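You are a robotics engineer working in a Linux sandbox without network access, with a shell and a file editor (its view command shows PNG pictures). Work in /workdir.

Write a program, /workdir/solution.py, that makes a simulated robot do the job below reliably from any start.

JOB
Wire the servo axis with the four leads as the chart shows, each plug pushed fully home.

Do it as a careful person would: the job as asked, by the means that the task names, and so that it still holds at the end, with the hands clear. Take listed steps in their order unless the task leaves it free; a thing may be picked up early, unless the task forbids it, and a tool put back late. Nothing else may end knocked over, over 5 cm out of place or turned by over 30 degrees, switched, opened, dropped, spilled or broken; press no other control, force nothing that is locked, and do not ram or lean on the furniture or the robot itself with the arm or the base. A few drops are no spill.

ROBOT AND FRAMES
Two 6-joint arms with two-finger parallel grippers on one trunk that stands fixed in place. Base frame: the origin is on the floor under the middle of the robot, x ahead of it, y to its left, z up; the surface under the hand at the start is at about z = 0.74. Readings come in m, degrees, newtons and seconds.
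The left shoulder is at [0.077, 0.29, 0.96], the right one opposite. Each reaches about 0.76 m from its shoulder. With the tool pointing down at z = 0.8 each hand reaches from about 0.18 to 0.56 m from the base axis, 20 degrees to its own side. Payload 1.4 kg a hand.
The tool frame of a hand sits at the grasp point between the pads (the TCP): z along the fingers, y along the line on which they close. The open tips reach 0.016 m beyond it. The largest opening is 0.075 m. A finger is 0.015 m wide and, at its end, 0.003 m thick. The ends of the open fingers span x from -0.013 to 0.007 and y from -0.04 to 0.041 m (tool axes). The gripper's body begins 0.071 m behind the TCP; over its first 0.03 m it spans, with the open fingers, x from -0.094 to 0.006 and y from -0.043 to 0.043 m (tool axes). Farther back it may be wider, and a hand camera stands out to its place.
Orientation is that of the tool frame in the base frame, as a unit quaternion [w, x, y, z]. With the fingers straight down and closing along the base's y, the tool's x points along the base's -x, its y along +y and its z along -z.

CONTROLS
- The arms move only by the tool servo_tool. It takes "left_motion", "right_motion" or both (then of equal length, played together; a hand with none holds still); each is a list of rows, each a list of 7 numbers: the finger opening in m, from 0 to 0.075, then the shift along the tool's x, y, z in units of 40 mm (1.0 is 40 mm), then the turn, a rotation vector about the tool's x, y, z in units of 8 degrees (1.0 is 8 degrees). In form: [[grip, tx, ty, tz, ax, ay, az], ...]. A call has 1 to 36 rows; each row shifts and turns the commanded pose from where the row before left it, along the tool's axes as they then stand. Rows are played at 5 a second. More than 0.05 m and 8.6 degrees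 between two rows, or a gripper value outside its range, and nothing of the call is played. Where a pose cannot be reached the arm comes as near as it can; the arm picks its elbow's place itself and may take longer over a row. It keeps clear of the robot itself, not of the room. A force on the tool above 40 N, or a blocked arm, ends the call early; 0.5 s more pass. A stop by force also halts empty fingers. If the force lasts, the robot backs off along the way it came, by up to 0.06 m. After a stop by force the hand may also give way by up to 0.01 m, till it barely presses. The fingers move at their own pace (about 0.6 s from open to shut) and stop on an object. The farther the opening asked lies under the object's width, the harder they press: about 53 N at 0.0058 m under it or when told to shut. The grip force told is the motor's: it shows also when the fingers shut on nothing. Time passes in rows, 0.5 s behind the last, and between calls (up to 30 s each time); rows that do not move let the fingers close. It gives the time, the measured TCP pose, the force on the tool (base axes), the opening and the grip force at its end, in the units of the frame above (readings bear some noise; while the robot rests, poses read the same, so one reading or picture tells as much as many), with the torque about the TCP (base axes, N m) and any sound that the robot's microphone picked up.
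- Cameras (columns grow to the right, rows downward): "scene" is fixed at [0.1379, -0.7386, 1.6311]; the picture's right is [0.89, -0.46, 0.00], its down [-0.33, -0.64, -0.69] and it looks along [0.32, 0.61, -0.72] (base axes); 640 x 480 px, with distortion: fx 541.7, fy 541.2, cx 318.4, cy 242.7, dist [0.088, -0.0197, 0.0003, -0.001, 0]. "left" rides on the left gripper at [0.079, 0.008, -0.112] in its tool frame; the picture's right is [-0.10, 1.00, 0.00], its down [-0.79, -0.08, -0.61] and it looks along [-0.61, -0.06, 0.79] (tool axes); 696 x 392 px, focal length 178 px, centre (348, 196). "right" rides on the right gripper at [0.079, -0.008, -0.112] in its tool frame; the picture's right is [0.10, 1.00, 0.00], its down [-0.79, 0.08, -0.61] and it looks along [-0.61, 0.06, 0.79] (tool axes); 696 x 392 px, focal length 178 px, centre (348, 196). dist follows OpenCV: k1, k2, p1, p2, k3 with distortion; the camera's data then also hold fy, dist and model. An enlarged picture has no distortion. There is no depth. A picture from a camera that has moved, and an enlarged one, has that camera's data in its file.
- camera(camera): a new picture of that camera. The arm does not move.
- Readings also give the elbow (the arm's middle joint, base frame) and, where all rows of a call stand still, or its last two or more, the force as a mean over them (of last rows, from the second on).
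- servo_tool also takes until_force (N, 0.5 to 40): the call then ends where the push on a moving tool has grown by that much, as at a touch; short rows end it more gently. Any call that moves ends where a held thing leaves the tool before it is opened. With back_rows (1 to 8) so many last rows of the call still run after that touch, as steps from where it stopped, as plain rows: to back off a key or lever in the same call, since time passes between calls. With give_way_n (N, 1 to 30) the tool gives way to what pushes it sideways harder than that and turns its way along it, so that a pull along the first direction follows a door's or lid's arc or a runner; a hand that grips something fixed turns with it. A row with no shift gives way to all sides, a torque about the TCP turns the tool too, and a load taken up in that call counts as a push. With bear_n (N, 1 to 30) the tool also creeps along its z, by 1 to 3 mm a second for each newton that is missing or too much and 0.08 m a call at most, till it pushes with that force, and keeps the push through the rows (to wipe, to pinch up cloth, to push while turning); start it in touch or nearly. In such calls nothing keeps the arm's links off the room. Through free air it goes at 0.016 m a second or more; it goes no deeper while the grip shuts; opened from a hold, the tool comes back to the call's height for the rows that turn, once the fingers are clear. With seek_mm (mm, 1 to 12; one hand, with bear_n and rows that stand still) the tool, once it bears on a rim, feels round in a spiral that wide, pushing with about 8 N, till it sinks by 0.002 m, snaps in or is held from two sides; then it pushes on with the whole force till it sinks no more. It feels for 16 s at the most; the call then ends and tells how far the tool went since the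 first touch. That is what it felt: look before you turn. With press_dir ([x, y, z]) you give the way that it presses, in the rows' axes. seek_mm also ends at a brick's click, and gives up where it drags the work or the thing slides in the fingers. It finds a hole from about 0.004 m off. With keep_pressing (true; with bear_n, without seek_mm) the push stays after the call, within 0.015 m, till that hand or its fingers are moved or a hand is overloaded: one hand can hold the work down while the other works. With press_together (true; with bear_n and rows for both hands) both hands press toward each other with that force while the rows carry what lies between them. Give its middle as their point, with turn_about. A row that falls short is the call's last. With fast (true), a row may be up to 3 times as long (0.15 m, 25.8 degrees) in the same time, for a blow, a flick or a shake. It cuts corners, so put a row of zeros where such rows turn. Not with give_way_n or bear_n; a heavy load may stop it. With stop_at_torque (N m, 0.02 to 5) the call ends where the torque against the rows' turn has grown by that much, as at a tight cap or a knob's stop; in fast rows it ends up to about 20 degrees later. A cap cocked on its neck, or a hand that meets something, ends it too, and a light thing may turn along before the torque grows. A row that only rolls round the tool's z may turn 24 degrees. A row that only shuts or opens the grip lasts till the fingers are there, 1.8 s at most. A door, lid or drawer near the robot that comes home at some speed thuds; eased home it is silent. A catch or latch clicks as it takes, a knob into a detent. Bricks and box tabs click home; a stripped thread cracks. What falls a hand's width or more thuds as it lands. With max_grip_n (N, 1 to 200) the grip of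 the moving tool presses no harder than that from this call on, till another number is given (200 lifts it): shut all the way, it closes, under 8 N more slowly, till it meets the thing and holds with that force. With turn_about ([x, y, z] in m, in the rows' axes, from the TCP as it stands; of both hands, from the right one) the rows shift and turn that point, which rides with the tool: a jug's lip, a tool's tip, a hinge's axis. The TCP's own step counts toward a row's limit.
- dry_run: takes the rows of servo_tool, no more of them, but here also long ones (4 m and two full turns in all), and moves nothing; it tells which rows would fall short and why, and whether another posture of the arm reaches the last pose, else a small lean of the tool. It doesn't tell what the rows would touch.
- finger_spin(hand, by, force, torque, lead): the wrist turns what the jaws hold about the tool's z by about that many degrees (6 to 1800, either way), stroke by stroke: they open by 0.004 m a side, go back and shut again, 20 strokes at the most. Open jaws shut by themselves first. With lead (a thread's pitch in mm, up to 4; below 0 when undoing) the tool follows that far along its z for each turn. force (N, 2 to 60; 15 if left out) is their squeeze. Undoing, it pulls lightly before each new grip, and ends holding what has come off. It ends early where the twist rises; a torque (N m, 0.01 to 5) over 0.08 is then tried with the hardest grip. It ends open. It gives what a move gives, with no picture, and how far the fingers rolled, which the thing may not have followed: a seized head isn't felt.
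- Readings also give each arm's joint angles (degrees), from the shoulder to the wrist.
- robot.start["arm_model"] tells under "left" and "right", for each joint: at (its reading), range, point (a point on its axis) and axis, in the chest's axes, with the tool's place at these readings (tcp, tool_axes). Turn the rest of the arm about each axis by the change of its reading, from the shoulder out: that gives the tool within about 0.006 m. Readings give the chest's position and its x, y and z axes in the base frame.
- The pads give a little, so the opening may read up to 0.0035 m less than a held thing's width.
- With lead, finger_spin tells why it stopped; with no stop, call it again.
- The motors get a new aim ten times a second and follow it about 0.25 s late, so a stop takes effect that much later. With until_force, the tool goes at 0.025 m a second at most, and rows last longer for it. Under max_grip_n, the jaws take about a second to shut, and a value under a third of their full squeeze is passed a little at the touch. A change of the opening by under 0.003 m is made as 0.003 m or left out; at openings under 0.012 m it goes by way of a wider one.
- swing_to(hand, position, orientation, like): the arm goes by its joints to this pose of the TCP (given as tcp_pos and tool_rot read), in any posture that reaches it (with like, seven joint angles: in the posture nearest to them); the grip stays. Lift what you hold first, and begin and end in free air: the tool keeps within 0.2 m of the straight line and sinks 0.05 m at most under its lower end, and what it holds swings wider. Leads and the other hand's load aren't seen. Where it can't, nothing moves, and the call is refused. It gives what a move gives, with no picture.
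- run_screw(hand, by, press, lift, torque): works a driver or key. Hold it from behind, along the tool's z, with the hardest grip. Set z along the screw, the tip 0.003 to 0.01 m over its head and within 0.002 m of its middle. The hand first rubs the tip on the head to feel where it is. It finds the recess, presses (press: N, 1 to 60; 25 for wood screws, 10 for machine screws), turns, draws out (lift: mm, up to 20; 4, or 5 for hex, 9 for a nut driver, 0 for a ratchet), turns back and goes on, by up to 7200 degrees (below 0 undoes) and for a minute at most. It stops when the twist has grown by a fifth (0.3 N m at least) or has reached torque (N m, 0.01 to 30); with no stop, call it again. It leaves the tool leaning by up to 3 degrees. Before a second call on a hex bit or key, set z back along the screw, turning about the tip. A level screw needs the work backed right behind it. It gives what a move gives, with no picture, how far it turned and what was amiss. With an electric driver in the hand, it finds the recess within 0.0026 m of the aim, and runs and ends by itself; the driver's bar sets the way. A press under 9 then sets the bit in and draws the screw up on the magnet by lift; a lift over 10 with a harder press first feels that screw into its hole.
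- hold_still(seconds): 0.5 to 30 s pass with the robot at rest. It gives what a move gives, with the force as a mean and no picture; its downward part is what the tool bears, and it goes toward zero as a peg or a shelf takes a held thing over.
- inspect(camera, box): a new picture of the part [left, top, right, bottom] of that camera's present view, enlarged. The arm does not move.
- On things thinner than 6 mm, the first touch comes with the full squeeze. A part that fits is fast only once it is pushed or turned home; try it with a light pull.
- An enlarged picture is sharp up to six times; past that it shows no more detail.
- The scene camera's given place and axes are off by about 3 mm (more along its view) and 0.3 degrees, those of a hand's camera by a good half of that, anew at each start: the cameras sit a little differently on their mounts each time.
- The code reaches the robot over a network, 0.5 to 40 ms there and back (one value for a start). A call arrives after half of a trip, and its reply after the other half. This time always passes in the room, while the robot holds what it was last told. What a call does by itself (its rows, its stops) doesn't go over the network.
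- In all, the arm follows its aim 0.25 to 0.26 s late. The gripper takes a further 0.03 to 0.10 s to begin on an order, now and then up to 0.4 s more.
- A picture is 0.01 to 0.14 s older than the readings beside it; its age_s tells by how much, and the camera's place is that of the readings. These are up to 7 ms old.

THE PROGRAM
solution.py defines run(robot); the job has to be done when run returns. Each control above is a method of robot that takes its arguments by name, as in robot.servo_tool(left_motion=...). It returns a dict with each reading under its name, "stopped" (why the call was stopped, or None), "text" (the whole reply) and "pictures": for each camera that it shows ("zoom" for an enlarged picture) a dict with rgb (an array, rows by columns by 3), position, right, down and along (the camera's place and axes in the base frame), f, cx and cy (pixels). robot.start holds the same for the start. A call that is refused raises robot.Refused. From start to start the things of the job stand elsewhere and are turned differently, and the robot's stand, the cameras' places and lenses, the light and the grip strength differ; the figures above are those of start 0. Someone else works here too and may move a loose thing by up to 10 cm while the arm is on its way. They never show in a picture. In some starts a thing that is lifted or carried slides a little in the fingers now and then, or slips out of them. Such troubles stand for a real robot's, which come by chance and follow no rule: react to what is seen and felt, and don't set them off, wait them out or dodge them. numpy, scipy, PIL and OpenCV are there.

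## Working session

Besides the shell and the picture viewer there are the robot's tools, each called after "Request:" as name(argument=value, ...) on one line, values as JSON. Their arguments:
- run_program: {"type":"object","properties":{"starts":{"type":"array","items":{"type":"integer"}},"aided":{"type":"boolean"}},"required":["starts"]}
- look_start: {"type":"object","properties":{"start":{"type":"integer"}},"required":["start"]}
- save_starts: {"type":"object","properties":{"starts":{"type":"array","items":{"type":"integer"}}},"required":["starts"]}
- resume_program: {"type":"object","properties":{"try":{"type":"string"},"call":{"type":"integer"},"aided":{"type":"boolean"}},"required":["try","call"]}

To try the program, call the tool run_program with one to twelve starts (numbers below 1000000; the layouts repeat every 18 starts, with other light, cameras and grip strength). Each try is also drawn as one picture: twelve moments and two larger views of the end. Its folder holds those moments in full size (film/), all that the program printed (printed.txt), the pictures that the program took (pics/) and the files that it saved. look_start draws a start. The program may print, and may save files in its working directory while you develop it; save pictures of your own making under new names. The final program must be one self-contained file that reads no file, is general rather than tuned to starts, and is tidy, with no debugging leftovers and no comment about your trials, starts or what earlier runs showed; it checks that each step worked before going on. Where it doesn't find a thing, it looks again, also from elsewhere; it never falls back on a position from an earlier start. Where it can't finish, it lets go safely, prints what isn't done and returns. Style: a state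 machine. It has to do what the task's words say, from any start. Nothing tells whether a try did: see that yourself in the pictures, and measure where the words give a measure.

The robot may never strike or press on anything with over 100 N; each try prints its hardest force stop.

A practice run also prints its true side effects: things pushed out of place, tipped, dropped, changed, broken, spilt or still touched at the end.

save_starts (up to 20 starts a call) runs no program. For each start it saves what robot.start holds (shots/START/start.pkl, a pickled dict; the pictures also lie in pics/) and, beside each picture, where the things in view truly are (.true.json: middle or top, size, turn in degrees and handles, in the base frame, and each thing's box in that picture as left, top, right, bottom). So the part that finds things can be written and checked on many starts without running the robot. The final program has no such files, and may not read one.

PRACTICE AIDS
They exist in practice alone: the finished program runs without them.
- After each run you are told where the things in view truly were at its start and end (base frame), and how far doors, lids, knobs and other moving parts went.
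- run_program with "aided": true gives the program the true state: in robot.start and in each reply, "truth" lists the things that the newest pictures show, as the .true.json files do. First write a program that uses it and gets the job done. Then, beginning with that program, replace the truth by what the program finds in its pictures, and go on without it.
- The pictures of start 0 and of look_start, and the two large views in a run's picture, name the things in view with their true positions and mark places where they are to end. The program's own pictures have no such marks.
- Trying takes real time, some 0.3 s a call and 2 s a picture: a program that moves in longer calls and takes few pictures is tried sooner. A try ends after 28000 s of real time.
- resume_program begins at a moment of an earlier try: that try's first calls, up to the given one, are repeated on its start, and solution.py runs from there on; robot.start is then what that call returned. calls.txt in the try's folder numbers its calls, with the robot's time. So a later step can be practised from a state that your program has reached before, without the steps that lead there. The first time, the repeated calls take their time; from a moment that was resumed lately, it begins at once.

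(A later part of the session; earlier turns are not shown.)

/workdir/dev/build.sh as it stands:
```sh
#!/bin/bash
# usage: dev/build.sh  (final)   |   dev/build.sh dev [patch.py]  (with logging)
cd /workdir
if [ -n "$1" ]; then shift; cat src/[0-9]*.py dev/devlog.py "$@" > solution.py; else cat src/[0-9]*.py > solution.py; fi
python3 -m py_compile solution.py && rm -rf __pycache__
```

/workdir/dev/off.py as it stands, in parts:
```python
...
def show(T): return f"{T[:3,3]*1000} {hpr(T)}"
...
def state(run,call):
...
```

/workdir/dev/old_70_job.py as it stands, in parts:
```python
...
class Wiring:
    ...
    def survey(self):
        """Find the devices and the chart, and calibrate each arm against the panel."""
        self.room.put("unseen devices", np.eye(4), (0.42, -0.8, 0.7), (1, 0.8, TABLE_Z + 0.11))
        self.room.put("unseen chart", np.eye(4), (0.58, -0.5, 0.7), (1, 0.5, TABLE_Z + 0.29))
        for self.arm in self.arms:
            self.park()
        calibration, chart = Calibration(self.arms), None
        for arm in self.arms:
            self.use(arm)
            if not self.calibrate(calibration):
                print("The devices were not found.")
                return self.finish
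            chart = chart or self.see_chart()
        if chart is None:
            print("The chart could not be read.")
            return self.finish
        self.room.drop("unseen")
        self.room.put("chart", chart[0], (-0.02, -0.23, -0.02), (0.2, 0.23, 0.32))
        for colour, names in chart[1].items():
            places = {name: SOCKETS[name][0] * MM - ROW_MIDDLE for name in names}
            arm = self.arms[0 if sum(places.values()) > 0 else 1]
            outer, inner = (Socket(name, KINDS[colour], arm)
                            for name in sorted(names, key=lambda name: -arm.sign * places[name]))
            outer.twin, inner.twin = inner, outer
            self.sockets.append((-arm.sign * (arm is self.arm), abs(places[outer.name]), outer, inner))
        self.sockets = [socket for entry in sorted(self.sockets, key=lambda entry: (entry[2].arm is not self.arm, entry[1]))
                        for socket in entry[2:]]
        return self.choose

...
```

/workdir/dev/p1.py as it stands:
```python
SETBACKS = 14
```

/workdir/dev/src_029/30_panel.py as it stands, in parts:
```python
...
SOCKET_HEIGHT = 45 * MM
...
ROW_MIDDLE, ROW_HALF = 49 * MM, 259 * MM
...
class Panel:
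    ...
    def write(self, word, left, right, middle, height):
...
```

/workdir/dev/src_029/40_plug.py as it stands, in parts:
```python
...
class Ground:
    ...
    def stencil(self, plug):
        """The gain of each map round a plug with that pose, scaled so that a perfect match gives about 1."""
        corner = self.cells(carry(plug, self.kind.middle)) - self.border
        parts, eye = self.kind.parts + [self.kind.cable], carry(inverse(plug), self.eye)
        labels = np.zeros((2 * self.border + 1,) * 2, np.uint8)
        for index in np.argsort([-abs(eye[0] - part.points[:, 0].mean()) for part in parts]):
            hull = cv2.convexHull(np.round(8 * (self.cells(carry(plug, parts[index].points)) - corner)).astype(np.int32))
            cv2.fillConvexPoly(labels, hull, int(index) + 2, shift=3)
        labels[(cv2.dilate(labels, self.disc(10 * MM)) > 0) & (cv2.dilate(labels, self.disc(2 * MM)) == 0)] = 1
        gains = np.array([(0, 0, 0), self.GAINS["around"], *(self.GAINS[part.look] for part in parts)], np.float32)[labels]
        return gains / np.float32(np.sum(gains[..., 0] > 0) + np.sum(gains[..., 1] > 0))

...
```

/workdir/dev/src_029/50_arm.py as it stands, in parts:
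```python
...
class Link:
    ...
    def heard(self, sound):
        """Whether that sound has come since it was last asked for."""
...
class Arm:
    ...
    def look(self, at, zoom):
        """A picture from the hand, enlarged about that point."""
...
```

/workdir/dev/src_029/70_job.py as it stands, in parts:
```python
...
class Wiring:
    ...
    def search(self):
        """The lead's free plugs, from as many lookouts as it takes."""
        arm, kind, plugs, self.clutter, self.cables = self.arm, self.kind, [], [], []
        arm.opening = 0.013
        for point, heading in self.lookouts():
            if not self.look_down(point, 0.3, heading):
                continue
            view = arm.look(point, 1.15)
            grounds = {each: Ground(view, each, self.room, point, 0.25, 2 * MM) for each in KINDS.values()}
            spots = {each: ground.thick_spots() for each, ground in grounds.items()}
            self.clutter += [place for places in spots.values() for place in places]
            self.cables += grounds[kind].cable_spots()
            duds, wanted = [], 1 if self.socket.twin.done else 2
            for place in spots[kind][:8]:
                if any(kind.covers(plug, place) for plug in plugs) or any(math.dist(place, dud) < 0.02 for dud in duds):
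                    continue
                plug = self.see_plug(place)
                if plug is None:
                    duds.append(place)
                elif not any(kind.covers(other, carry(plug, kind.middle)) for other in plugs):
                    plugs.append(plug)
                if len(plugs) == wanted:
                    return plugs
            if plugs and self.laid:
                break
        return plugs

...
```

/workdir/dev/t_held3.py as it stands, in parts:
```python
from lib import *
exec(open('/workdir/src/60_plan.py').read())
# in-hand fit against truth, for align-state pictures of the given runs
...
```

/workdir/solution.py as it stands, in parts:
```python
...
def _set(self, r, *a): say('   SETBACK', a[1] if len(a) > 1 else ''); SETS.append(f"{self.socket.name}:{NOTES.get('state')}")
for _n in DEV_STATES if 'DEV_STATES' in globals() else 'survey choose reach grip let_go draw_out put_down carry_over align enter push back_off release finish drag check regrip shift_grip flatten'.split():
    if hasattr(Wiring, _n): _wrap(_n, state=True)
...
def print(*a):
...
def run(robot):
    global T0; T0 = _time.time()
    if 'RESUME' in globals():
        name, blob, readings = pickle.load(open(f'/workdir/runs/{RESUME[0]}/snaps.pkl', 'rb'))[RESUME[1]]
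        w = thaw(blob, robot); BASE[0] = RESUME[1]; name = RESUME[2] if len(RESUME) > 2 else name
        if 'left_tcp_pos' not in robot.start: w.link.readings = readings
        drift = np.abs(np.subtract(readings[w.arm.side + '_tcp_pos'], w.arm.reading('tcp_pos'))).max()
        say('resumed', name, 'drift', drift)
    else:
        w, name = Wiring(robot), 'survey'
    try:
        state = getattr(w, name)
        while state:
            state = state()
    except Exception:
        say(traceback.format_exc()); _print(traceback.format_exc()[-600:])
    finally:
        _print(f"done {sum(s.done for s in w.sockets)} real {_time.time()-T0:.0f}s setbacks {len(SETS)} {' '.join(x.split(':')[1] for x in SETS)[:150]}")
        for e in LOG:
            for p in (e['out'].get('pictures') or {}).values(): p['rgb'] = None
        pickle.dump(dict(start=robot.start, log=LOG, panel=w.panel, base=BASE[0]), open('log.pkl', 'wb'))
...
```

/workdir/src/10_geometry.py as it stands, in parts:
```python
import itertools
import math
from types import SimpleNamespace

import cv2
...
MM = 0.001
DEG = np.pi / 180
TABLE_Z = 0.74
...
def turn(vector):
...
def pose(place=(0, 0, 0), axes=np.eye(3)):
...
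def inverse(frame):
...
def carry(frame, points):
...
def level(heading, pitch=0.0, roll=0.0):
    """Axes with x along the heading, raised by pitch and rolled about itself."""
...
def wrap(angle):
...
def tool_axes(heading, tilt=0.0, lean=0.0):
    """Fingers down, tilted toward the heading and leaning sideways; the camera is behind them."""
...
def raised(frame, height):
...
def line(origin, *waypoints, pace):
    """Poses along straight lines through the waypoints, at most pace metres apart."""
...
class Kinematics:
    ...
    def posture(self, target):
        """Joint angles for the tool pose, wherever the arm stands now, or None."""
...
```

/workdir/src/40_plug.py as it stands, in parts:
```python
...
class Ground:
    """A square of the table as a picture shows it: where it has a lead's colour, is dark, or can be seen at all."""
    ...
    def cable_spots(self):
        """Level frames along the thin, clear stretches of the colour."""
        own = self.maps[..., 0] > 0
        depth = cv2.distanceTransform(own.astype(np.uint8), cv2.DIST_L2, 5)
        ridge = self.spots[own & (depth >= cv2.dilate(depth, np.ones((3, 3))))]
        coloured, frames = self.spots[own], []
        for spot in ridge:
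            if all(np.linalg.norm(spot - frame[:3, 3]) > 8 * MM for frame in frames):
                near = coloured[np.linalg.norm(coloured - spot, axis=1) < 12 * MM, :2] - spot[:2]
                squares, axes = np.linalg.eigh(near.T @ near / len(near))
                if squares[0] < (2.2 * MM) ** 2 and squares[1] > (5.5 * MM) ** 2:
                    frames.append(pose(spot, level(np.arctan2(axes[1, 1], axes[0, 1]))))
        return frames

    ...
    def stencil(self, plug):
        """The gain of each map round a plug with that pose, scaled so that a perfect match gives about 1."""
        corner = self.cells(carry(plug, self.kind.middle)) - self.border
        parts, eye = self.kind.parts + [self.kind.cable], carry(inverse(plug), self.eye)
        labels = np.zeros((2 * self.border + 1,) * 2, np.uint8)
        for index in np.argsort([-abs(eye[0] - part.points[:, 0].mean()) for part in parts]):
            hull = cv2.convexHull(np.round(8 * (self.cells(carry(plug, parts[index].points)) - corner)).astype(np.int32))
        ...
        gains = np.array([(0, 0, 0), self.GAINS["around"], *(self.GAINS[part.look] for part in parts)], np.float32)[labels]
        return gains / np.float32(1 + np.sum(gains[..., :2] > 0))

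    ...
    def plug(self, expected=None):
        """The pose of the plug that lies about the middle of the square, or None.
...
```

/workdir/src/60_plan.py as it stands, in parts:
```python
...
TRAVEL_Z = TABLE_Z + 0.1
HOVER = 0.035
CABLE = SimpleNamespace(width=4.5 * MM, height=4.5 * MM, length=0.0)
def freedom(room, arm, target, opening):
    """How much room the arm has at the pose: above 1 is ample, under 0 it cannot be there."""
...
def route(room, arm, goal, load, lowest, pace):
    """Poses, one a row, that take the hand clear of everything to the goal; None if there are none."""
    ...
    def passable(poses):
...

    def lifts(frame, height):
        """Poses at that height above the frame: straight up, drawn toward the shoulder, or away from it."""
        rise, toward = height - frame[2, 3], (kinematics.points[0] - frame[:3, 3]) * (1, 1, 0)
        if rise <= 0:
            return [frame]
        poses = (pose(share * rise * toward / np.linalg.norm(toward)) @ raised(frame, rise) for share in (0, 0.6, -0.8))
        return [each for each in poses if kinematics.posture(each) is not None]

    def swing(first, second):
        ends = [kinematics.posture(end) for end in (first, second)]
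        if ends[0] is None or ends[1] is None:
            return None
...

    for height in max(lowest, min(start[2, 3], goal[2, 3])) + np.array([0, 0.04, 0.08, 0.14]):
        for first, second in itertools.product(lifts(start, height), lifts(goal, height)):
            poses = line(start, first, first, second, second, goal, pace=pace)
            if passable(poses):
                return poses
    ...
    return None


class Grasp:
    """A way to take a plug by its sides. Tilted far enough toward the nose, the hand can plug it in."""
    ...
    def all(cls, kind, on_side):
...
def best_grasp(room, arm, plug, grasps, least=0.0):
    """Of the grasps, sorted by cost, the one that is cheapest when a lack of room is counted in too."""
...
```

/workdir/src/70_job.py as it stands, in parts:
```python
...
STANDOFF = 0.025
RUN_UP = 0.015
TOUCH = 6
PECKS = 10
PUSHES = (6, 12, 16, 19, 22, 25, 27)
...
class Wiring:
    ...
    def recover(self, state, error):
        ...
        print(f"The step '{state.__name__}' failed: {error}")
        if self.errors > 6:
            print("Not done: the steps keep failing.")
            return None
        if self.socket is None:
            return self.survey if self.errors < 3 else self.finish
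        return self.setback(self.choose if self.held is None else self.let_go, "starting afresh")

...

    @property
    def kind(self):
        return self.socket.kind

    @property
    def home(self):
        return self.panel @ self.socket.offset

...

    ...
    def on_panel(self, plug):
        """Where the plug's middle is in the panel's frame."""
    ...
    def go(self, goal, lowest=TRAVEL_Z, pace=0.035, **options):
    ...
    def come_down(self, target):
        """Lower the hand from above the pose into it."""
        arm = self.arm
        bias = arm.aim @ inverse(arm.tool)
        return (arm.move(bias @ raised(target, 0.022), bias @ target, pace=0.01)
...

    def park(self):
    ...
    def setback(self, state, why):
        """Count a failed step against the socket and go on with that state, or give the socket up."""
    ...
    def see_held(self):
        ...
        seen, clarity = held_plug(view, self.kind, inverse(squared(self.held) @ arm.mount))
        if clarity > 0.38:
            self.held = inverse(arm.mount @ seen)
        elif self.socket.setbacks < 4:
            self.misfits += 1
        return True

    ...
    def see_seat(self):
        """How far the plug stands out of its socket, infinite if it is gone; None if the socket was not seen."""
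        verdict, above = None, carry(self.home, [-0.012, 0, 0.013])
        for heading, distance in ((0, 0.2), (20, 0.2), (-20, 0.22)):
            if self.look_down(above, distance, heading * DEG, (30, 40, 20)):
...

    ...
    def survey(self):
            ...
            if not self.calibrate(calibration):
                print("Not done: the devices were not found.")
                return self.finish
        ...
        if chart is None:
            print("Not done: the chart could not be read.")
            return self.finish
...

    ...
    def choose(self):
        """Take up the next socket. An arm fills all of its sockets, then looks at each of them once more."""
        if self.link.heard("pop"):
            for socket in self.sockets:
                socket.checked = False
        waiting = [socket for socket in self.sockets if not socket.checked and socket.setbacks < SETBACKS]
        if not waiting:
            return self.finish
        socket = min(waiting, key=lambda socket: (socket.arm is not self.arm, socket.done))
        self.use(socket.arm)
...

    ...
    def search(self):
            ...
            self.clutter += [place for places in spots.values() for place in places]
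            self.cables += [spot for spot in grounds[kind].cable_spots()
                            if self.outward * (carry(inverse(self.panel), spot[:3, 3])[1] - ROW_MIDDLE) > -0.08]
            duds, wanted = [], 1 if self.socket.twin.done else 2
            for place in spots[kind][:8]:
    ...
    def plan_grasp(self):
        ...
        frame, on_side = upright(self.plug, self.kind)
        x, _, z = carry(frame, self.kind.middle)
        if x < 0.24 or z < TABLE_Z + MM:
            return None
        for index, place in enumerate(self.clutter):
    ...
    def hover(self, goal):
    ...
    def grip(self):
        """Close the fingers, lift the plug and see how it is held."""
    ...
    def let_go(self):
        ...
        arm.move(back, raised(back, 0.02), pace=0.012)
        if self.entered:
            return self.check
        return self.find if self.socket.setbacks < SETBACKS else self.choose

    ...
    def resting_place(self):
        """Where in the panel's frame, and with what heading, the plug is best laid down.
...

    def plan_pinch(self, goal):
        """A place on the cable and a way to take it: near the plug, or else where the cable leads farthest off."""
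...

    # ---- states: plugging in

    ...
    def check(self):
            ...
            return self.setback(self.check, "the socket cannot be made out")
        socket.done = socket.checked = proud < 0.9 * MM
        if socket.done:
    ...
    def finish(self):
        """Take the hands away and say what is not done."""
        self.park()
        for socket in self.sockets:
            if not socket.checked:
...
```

View /workdir/v/m.png

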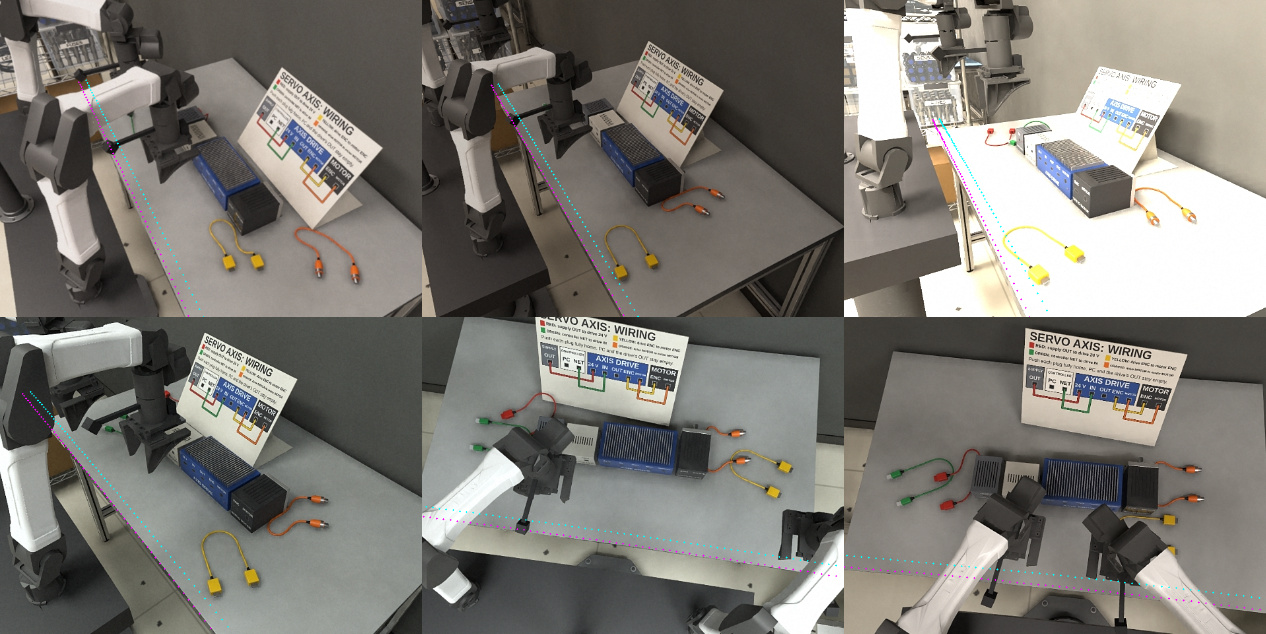

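```bash
cd /workdir && grep -n "SOCKET_HEIGHT =\|ROW_MIDDLE =\|ROW_HALF" src/30_panel.py && python3 - <<'E'
p='src/60_plan.py'; s=open(p).read()
old=s[s.index("    def lifts(frame, height):"):s.index("    def swing(first, second):")]
new='''    def lifts(frame, height):
        """Poses at that height above the frame: straight up, nearer to the shoulder or farther; then less tilted."""
        rise, toward = height - frame[2, 3], (kinematics.points[0] - frame[:3, 3]) * (1, 1, 0)
        if rise <= 0:
            return [frame]
        poses = (pose(frame[:3, 3] + rise * (share * toward / np.linalg.norm(toward) + (0, 0, 1)),
                      turn(righting * np.cross(frame[:3, 2], (0, 0, -1))) @ frame[:3, :3])
                 for righting in (0, 0.4, 1) for share in (0, 0.6, -0.8))
        return [each for each in poses if kinematics.posture(each) is not None]

'''
s=s.replace(old,new)
old=s[s.index("        for first, second in itertools.product(lifts(start"):s.index("            poses = line(start, first, first,")]
new='''        firsts = (first for first in lifts(start, height) if passable(line(start, first, pace=pace)))
        for first, second in itertools.product(itertools.islice(firsts, 3), lifts(goal, height)[:3]):
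'''
s=s.replace(old,new); open(p,'w').write(s)

p='src/70_job.py'; s=open(p).read()
s=s.replace('''        x, _, z = carry(frame, self.kind.middle)
        if x < 0.24 or z < TABLE_Z + MM:
''','''        if self.on_panel(frame)[0] < TABLE_FRONT or carry(frame, self.kind.middle)[2] < TABLE_Z + MM:
''')
s=s.replace('''            self.cables += [spot for spot in grounds[kind].cable_spots()
                            if self.outward * (carry(inverse(self.panel), spot[:3, 3])[1] - ROW_MIDDLE) > -0.08]
''','''            self.cables += grounds[kind].cable_spots()
''')
old=s[s.index("    def plan_pinch(self, goal):"):s.index("    # ---- states: plugging in")]
new='''    def plan_pinch(self, root):
        """A place on the cable and a way to take it: near the plug, or else farthest from the root."""
        def rank(spot):
            if self.plug is None:
                return -math.dist(spot[:3, 3], root)
            return abs(math.dist(spot[:3, 3], carry(self.plug, [-self.kind.length, 0, 0])) - 0.04)

        pinches = [grasp for grasp in Grasp.all(CABLE, False) if not grasp.direct and grasp.cost < 5.5]
        for spot in sorted(self.cables, key=rank):
            spot[2, 3] = TABLE_Z + CABLE.height / 2
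            x, y, _ = carry(inverse(self.panel), spot[:3, 3])
            if (x > TABLE_FRONT + 0.012 and self.outward * (y - ROW_MIDDLE) > -0.15
                    and all(math.dist(spot[:3, 3], old) > 0.02 for old in [root, *self.failed_pinches])
                    and (grasp := best_grasp(self.room, self.arm, spot, pinches, least=0.7))):
                return spot, grasp
        return None, None

    def drag(self):
        """Where no plug can be taken, pinch the cable."""
        arm, self.towing, self.laid = self.arm, not self.socket.twin.done, False
        goal = carry(self.panel, [*self.resting_place()[:2], -SOCKET_HEIGHT])
        spot, grasp = self.plan_pinch(goal if self.towing else self.pivot)
        if grasp is None:
            self.failed_pinches, self.failed_grasps = [], []
            return self.setback(self.find, "no cable to take hold of")
        self.grasp, arm.opening, place = grasp, grasp.opening, spot[:3, 3]
        self.failed_pinches.append(place)
        if not self.hover(raised(spot @ grasp.tool, HOVER)):
            return self.setback(self.drag, "no way to the cable")
        near = Ground(arm.look(place, 3), self.kind, self.room, place, 0.0, MM, CABLE.height).cable_spots()
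        shift = min((each[:3, 3] - place for each in near), key=np.linalg.norm, default=np.zeros(3))
        target = pose(shift) @ spot @ grasp.tool
        if not (freedom(self.room, arm, target, arm.opening) > 0 and self.come_down(target)
                and 1.2 * MM < arm.grip(0.0) < 0.01):
            return self.setback(self.let_go, "the fingers did not close on the cable")
        return self.haul

    def haul(self):
        """Draw the pinched cable toward the free table.

        A lead that is plugged in at one end is lifted and swung round that end, which also lands a hanging plug.
        """
        arm, angle = self.arm, 0.0
        place, goal = carry(arm.aim, [0, 0, 0.016]), carry(self.panel, [*self.resting_place()[:2], 0])
        if self.towing:
            way = (goal - place) * (1, 1, 0)
            way *= min(1, 0.1 / np.linalg.norm(way))
        else:
            now, then = ((point - self.pivot) * (1, 1, 0) for point in (place, goal))
            way = then * max(1, np.linalg.norm(now) / np.linalg.norm(then)) - now
            angle = np.arctan2(np.cross(now, then)[2], now @ then)
        for share, turning in itertools.product((1, 0.7, 0.4), (1, 0.5, 0)):
            end = raised(pose(place + share * way, level(share * turning * angle)) @ pose(-place) @ arm.aim, 0.012)
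            if freedom(self.room, arm, end, arm.opening) > 0:
                if self.go(end, lowest=end[2, 3] if self.towing else TRAVEL_Z, pace=0.01, until_force=12):
                    self.failed_pinches, self.failed_grasps = [], []
                break
        return self.let_go

'''
s=s.replace(old,new)
s=s.replace('''    @property
    def load(self):''','''    @property
    def pivot(self):
        """The place on the table about which the lead swings once its other end is plugged in."""
        return carry(self.panel, [-0.05, self.socket.twin.y, -SOCKET_HEIGHT])

    @property
    def load(self):''')
open(p,'w').write(s)
p='src/40_plug.py'; s=open(p).read()
s=s.replace("return gains / np.float32(np.sum(gains[..., 0] > 0) + np.sum(gains[..., 1] > 0))","return gains / np.float32(1 + np.sum(gains[..., :2] > 0))")
open(p,'w').write(s)
p='dev/devlog.py'; s=open(p).read()
s=s.replace("shift_grip flatten'","shift_grip flatten haul'")
s=s.replace("    if 'RESUME' in globals():\n","    if 'RESUMES' in globals() and robot.start['time'] > 5:\n        globals()['RESUME'] = min(RESUMES, key=lambda r: abs(pickle.load(open(f'/workdir/runs/{r[0]}/snaps.pkl', 'rb'))[r[1]][2]['time'] - robot.start['time']))\n    if 'RESUME' in globals():\n")
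open(p,'w').write(s)
E
sed -n 1,40p src/30_panel.py; grep -n "itertools" src/*.py
```

```text
7:SOCKET_HEIGHT = 45 * MM
13:ROW_MIDDLE, ROW_HALF = 49 * MM, 259 * MM


# ---------------------------------------------------------------- the devices' front panel
# The four fronts lie in one plane. Its frame has x into the devices, y to the left and z up,
# with the origin in the drive's middle socket. The tables below are in millimetres.

SOCKET_HEIGHT = 45 * MM
# left edge, right edge, grey of the front, grey of its lettering
FRONTS = ((308, 234, 85, 200), (220, 126, 175, 40), (112, -112, 68, 205), (-126, -210, 48, 215))
# left edge, right edge, front, back, height of the top
CASES = ((308, 234, 0, 112, 35), (220, 126, 0, 102, 35), (112, -112, 0, 122, 35), (102, -102, 6, 116, 45),
         (-126, -210, 0, 135, 42))
ROW_MIDDLE, ROW_HALF = 49 * MM, 259 * MM
OPENINGS = {"red": (18.0, 9.9), "green": (13.7, 9.9), "yellow": (17.0, 7.3), "orange": (13.7, 13.7)}
SOCKETS = {
    "supply OUT": (271, "red"),
    "controller PC": (195, "green"),
    "controller NET": (151, "green"),
    "drive 24 V": (86, "red"),
    "drive IN": (43, "green"),
    "drive OUT": (0, "green"),
    "drive ENC": (-43, "yellow"),
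    "drive MOTOR": (-86, "orange"),
    "motor ENC": (-146, "yellow"),
    "motor MOTOR": (-190, "orange"),
}
# word, left end, right end, height of its middle, height of its letters
WORDS = (
    ("OUT", 282.3, 259.4, 21.2, 7.7), ("PC", 201.9, 187.9, 21.2, 7.7), ("NET", 161.7, 139.9, 21.2, 7.7),
    ("24 V", 97.4, 74.7, 21.2, 7.7), ("IN", 47.9, 38.2, 21.1, 7.7), ("OUT", 11.3, -11.6, 21.2, 7.7),
    ("ENC", -32, -54.2, 21.2, 7.7), ("MOTOR", -68.2, -104.3, 21.1, 7),
    ("ENC", -135, -157.3, 21.2, 7.7), ("MOTOR", -172.2, -208.3, 21.1, 7),
    ("POWER", 303.5, 273, -28.6, 5.8), ("SUPPLY", 270.2, 238.2, -28.7, 5.8),
    ("CONTROLLER", 214.7, 131.3, -28.7, 8.3), ("AXIS", 46.3, 9, -28.8, 11.4),
    ("DRIVE", 2.7, -45.7, -28.8, 11.4), ("SERVO", -130.2, -165, -28.8, 7),
    ("MOTOR", -168.9, -205.6, -28.8, 7),
)
# the typeface: where a letter's ink begins and ends, and how far the next letter begins
LETTERS = {
    "A": (5, 142, 148), "C": (8, 140, 148), "D": (14, 139, 148), "E": (14, 129, 137), "I": (14, 43, 57),
src/10_geometry.py:1:import itertools
src/60_plan.py:54:        for first, second in itertools.product(itertools.islice(firsts, 3), lifts(goal, height)[:3]):
src/70_job.py:559:        for share, turning in itertools.product((1, 0.7, 0.4), (1, 0.5, 0)):
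```

```bash
cd /workdir && python3 - <<'E'
p='src/60_plan.py'; s=open(p).read()
s=s.replace("        return [each for each in poses if kinematics.posture(each) is not None]\n","        return (each for each in poses if kinematics.posture(each) is not None)\n")
s=s.replace("itertools.product(itertools.islice(firsts, 3), lifts(goal, height)[:3])","product(islice(firsts, 3), islice(lifts(goal, height), 3))")
open(p,'w').write(s)
p='src/10_geometry.py'; s=open(p).read()
s=s.replace("import itertools\nimport math\n","import math\nfrom itertools import islice, product\n"); open(p,'w').write(s)
p='src/70_job.py'; s=open(p).read()
s=s.replace("itertools.product","product").replace("ROW_MIDDLE) > -0.15","ROW_MIDDLE) > -0.12"); open(p,'w').write(s)
p='src/30_panel.py'; s=open(p).read()
s=s.replace("SOCKET_HEIGHT = 45 * MM\n","SOCKET_HEIGHT, TABLE_FRONT = 45 * MM, -230 * MM\n"); open(p,'w').write(s)
E
cat > /tmp/a.py <<'E'
exec(open('/workdir/dev/off.py').read())
w=state('035_start32',518); a=w.arm
t=time.time(); g=pose([0.31,0.46,0.94],tool_axes(45*DEG,15*DEG)); r=route(w.room,a,g,(),TRAVEL_Z,0.035); print(r and len(r),time.time()-t)
for p in r[:8]: print(show(p))
w=state('035_start44',321); print(len(w.cables)); w.plug=None
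sp,g=w.plan_pinch(w.pivot); print(show(sp),g.manner)
E
python3 /tmp/a.py
cat > dev/p2.py <<'E'
RESUMES=[('035_start44',303),('035_start32',516)]
WATCHDOG=1900
SETBACKS=14
E
python3 -c "
import pickle
S=pickle.load(open('runs/035_start44/snaps.pkl','rb')); print([(k,v[0]) for k,v in S.items() if 295<k<335])"; dev/build.sh dev dev/p2.py
```

```text
16 0.04197835922241211
[395.6 146.2 814.7] [-118.5  -38.8  161. ]
[395.6 146.2 827.3] [-116.6  -33.7  164.3]
[395.6 146.2 840. ] [-115.1  -28.6  167.2]
[395.6 146.2 840. ] [-115.1  -28.6  167.2]
[387.  177.6 850. ] [-117.   -27.1  168.3]
[378.4 209.  860. ] [-118.9  -25.6  169.4]
[369.9 240.3 870. ] [-120.9  -24.1  170.6]
[361.3 271.7 880. ] [-122.9  -22.7  171.8]
53
[316.5  -9.9 742.2] [-172.    0.    0.] (-20, 0, 0, False, 18)
[(298, 'release'), (301, 'check'), (303, 'find'), (321, 'drag'), (328, 'let_go'), (330, 'find')]
```

```bash
cd /workdir && cat >> dev/p2.py <<'E'
_thaw=thaw
def thaw(b,r):
    w=_thaw(b,r)
    w.sockets=[s for s in w.sockets if s.kind is w.kind or s.done]
    return w
WATCHDOG=500
E
dev/build.sh dev dev/p2.py
```

```text
(no output)
```

Request:
resume_program(try="035_start44", call=303, aided=true)

```text
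start 44: the program ran to its end; ended at 740 s after 72 calls; force stops 0; side effects: none; picture: runs/036_start44/film.png
truly, at the start (base frame, m): red power lead middle [0.552, 0.244, 0.746]; red plug middle [0.451, 0.288, 0.748], turned 3.0 degrees; red plug middle [0.541, 0.293, 0.748], turned 3.0 degrees; green network lead middle [0.476, 0.289, 0.743]; green plug middle [0.439, 0.39, 0.747], turned 1.0 degrees; green plug middle [0.529, 0.392, 0.747], turned 1.0 degrees; yellow encoder lead middle [0.394, -0.368, 0.743]; yellow plug middle [0.34, -0.466, 0.747], turned 175.0 degrees; yellow plug middle [0.429, -0.474, 0.747], turned 175.0 degrees; orange motor lead middle [0.634, -0.313, 0.745]; orange plug middle [0.658, -0.39, 0.75], turned -158.0 degrees; orange plug middle [0.742, -0.356, 0.75], turned -158.0 degrees
truly, at the end (base frame, m): red power lead middle [0.451, 0.151, 0.746]; red plug middle [0.346, 0.18, 0.748], turned 11.0 degrees; red plug middle [0.439, 0.208, 0.748], turned 1.0 degrees; green network lead middle [0.422, 0.03, 0.794]; green plug middle [0.517, 0.072, 0.785], turned -90.0 degrees; green plug middle [0.517, -0.036, 0.785], turned 89.0 degrees; yellow encoder lead middle [0.415, -0.174, 0.764]; yellow plug middle [0.513, -0.225, 0.785], turned -90.0 degrees; yellow plug middle [0.513, -0.122, 0.785], turned -90.0 degrees; orange motor lead middle [0.431, -0.253, 0.773]; orange plug middle [0.514, -0.269, 0.785], turned -90.0 degrees; orange plug middle [0.514, -0.165, 0.785], turned -90.0 degrees
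done 6 real 257s setbacks 1 find
```

```bash
cd /workdir; python3 dev/sm.py 036; python3 dev/tp.py 036_start44 green 303 360 | cut -c1-120 | head -30
```

```text
036_start44
  controller NET@303: F[no plug to take hold of] DRAGHAULl FrgDSl Frg aE2P3 ok c-0.25 c-0.0
304 find [((354 -12 749)) ((276 -9 614) 73 10) ((517 -36 785) -180 90)]
324 drag [((353 -13 745)) ((274 -11 612) 74 10) ((517 -36 785) -180 90)]
325 drag [((353 -13 745)) ((272 -9 612) 74 11) ((517 -36 785) -180 90)]
326 drag [((351 -15 746)) ((263 -3 615) 63 14) ((517 -36 785) -180 90)]
327 haul [((430 78 801)) ((320 140 749) -2 78) ((517 -36 785) 178 90)]
328 haul [((423 80 772)) ((298 148 749) -5 88) ((517 -36 785) 179 90)]
329 let_go [((421 76 771)) ((284 149 748) -16 90) ((517 -36 785) 179 90)]
330 let_go [((422 78 790)) ((290 146 748) -10 75) ((517 -36 785) 179 90)]
331 find [((437 72 779)) ((309 145 747) -22 90) ((517 -36 785) 179 90)]
338 grip [((438 73 778)) ((309 147 748) -21 91) ((517 -36 785) 179 90)]
339 grip [((437 73 793)) ((306 149 778) -21 91) ((517 -36 785) 179 90)]
341 put_down [((428 26 824)) ((431 149 776) -119 90) ((517 -36 785) 179 90)]
342 put_down [((428 33 811)) ((430 150 751) -119 90) ((517 -36 785) 179 90)]
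343 let_go [((400 25 787)) ((426 151 749) 71 81) ((517 -36 785) 179 90)]
348 reach [((400 24 785)) ((426 151 749) 71 81) ((517 -36 785) 179 90)]
350 reach [((399 23 782)) ((426 151 749) 71 81) ((517 -36 785) 179 90)]
351 reach [((399 23 781)) ((426 151 749) 71 81) ((517 -36 785) 179 90)]
352 grip [((398 24 781)) ((424 153 749) 70 83) ((517 -36 785) 179 90)]
353 grip [((400 24 802)) ((422 154 780) 70 83) ((517 -36 785) 179 90)]
355 carry_over [((404 19 798)) ((479 69 787) 0 91) ((517 -36 785) 179 90)]
357 align [((404 19 798)) ((479 70 787) 0 91) ((517 -36 785) 179 90)]
358 enter [((416 25 800)) ((505 71 795) 0 90) ((517 -36 785) 179 90)]
360 enter [((417 27 795)) ((507 72 785) 0 90) ((517 -36 785) 179 90)]
```

```bash
cd /workdir && grep -h "heard" runs/03[05]*/trace.txt | sed 's/.*heard/heard/' | sort | uniq -c; grep -n "pop" runs/03[05]*/trace.txt | cut -c1-120; dev/tr.sh 035_start26 446 480 | cut -c1-140; python3 dev/tp.py 035_start26 green 360 520 | cut -c1-100 | awk 'NR%4==1' | head -20
```

```text
    127 heard: snap']
CHOOSE drive 24 V call 446
FIND supply OUT call 446
 plug 449 [496.2 83.7 745.9] [-3.5 0.8 1.4] true [[494 98 748] -3.0 90]
 grasp 46 12 -28 False 18 False true [[494 98 748] -3.0 90 [516 7 785] 1.0 90]
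REACH supply OUT call 449
 plug 451 [495.9 84.6 747.3] [-4.4 -0.2 0.4] true [[494 98 748] -3.0 90]
 SETBACK the fingers did not get down
LET_GO supply OUT call 452
FIND supply OUT call 454
 plug 457 [496.4 83.8 746.2] [-3.5 0.9 1.6] true [[494 98 748] -3.0 90]
 grasp 42 12 -28 False 18 False true [[494 98 748] -3.0 90 [516 7 785] 1.0 90]
REACH supply OUT call 457
 plug 459 [496.5 86 747.4] [-4.2 -0.3 0.8] true [[494 98 748] -3.0 90]
 SETBACK the fingers did not get down
LET_GO supply OUT call 460
FIND supply OUT call 462
 plug 465 [496.8 84.2 746] [-3.3 0.9 1.9] true [[494 98 748] -3.0 90]
 grasp 46 12 -28 False 10 False true [[494 98 748] -3.0 90 [516 7 785] 1.0 90]
REACH supply OUT call 465
 plug 467 [496.4 85.3 747.7] [-4.2 -0.1 0.5] true [[494 98 748] -3.0 90]
 SETBACK the fingers did not get down
LET_GO supply OUT call 468
FIND supply OUT call 470
 plug 473 [496.7 84.6 745.8] [-3.3 0.9 1.6] true [[494 98 748] -3.0 90]
 SETBACK no plug to take hold of
 grasp None None true [[494 98 748] -3.0 90 [516 7 785] 1.0 90]
DRAG supply OUT call 473
LET_GO supply OUT call 479
360 push [((481 19 770)) ((517 72 785) 179 90) ((517 -36 785) -1 89)]
450 reach [((480 19 766)) ((517 72 784) -180 94) ((517 -36 785) -1 89)]
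458 reach [((480 20 765)) ((516 71 784) -178 92) ((517 -36 785) -1 89)]
463 find [((479 20 766)) ((516 71 784) -177 92) ((517 -36 785) -1 89)]
476 drag [((483 21 759)) ((515 71 784) -176 93) ((517 -36 785) -1 90)]
515 regrip [((480 23 764)) ((515 72 785) 179 92) ((517 -36 785) 0 90)]
```

```bash
cd /workdir && grep -h "^   proud" runs/029*/trace.txt runs/03[05]*/trace.txt | awk '{print $3+0}' | sort -g | uniq -c | tr '\n' ';'; echo; grep -h "^   proud" runs/029*/trace.txt runs/03[05]*/trace.txt | awk '{print int($4*20)/20}' | sort -g | uniq -c | tr '\n' ';'; echo;  grep -l "pop" runs/*/trace.txt | head; grep -h "pop" runs/*/trace.txt | head -5; python3 dev/sm.py 029 030 035 | grep -E "REGRIP|come out" | cut -c1-250
```

```text
      9 -1;     35 -0.75;    124 -0.5;    106 -0.25;     67 0;     21 0.25;      7 0.5;     11 0.75;      1 3;      1 4.75;      1 5.75;
      2 0.5;      1 0.55;      2 0.65;      3 0.7;    123 0.75;    147 0.8;    105 0.85;
runs/025_start10/trace.txt
runs/028_start5/trace.txt
      ! 278 None ['heard: pop, snap']
      ! 4489 None ['heard: pop, pop']
  drive 24 V@366: FrgDSl FrgDSg aE3P2 ok c5.75[plug is not fully home] REGRIPP3 ok c-0.25
  controller NET@512: REGRIPP5 ok c-0.25 c-0.25
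  drive MOTOR@175: FrgDSgDSg aE[nose did not go in]11b a[plug has to be taken anew]DSl Frg aE3P2 ok c4.75[plug is not fully home] REGRIPP4 ok c-0.0
```

```bash
cd /workdir && python3 - <<'E'
p='src/40_plug.py'; s=open(p).read()
s=s.replace("level(np.arctan2(axes[1, 1], axes[0, 1]))","level(wrap(2 * np.arctan2(axes[1, 1], axes[0, 1])) / 2)")
open(p,'w').write(s)
p='src/70_job.py'; s=open(p).read()
def rep(a,b):
    global s
    assert s.count(a)==1,a
    s=s.replace(a,b)
rep('''        """Lower the hand from above the pose into it."""
        arm = self.arm
''','''        """Lower the hand from above the pose into it. Among the leads it may pull at any plug."""
        arm = self.arm
        for socket in self.sockets:
            socket.checked = False
''')
rep('''        for socket in self.sockets:
            socket.checked &= socket.arm is not self.arm
''','')
rep('''        """Take up the next socket. An arm fills all of its sockets, then looks at each of them once more."""
        if self.link.heard("pop"):
            for socket in self.sockets:
                socket.checked = False
''','''        """Take up the next socket. When all are filled, look at each of them once more."""
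''')
rep("(socket.arm is not self.arm, socket.done))","(socket.done, socket.arm is not self.arm))")
rep('''        verdict, above = None, carry(self.home, [-0.012, 0, 0.013])
''','''        gaps, above = [], carry(self.home, [-0.012, 0, 0.013])
''')
rep('''                    if clarity > 0.38:
                        return proud
                    verdict = np.inf
        return verdict
''','''                    gaps.append(proud if clarity > 0.38 else np.inf)
                    if gaps[-1] < SEATED or 2 * MM < gaps[-1] < np.inf:
                        break
        return min(gaps, default=None)
''')
rep("proud < 0.9 * MM","proud < SEATED")
rep("RUN_UP = 0.015\n","RUN_UP = 0.015\nSEATED = 0.9 * MM\n")
rep('''        if self.errors > 6:
            print("Not done: the steps keep failing.")
            return None
        if self.socket is None:
            return self.survey if self.errors < 3 else self.finish
''','''        if state == self.finish or self.errors > 9:
            return self.report
        if self.socket is None:
            return self.survey if self.errors < 3 else self.finish
        if self.errors > 6:
            for socket in self.sockets:
                socket.setbacks = SETBACKS
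''')
rep('''        """Take the hands away and say what is not done."""
        self.park()
        for socket''','''        """Take the hands away."""
        for self.arm in self.arms:
            self.park()
        return self.report

    def report(self):
        """Say what is not done."""
        if not self.sockets:
            print("Not done: no lead is plugged in.")
        for socket''')
rep('''                print("Not done: the devices were not found.")''','''                print("The devices were not found.")''')
rep('''            print("Not done: the chart could not be read.")''','''            print("The chart could not be read.")''')
rep('''        if self.entered:
            return self.check
''','''        if self.entered:
            return self.check
''')
open(p,'w').write(s)
E
grep -n "heard" src/*.py; dev/build.sh dev dev/p1.py
```

```text
src/50_arm.py:15:        self.sounds += reply.get("heard") or ""
src/50_arm.py:18:    def heard(self, sound):
src/70_job.py:653:        self.link.heard("snap")
src/70_job.py:663:            if self.link.heard("snap") or (force > 20 and tip[0] > self.kind.nose - 0.8 * MM):
```

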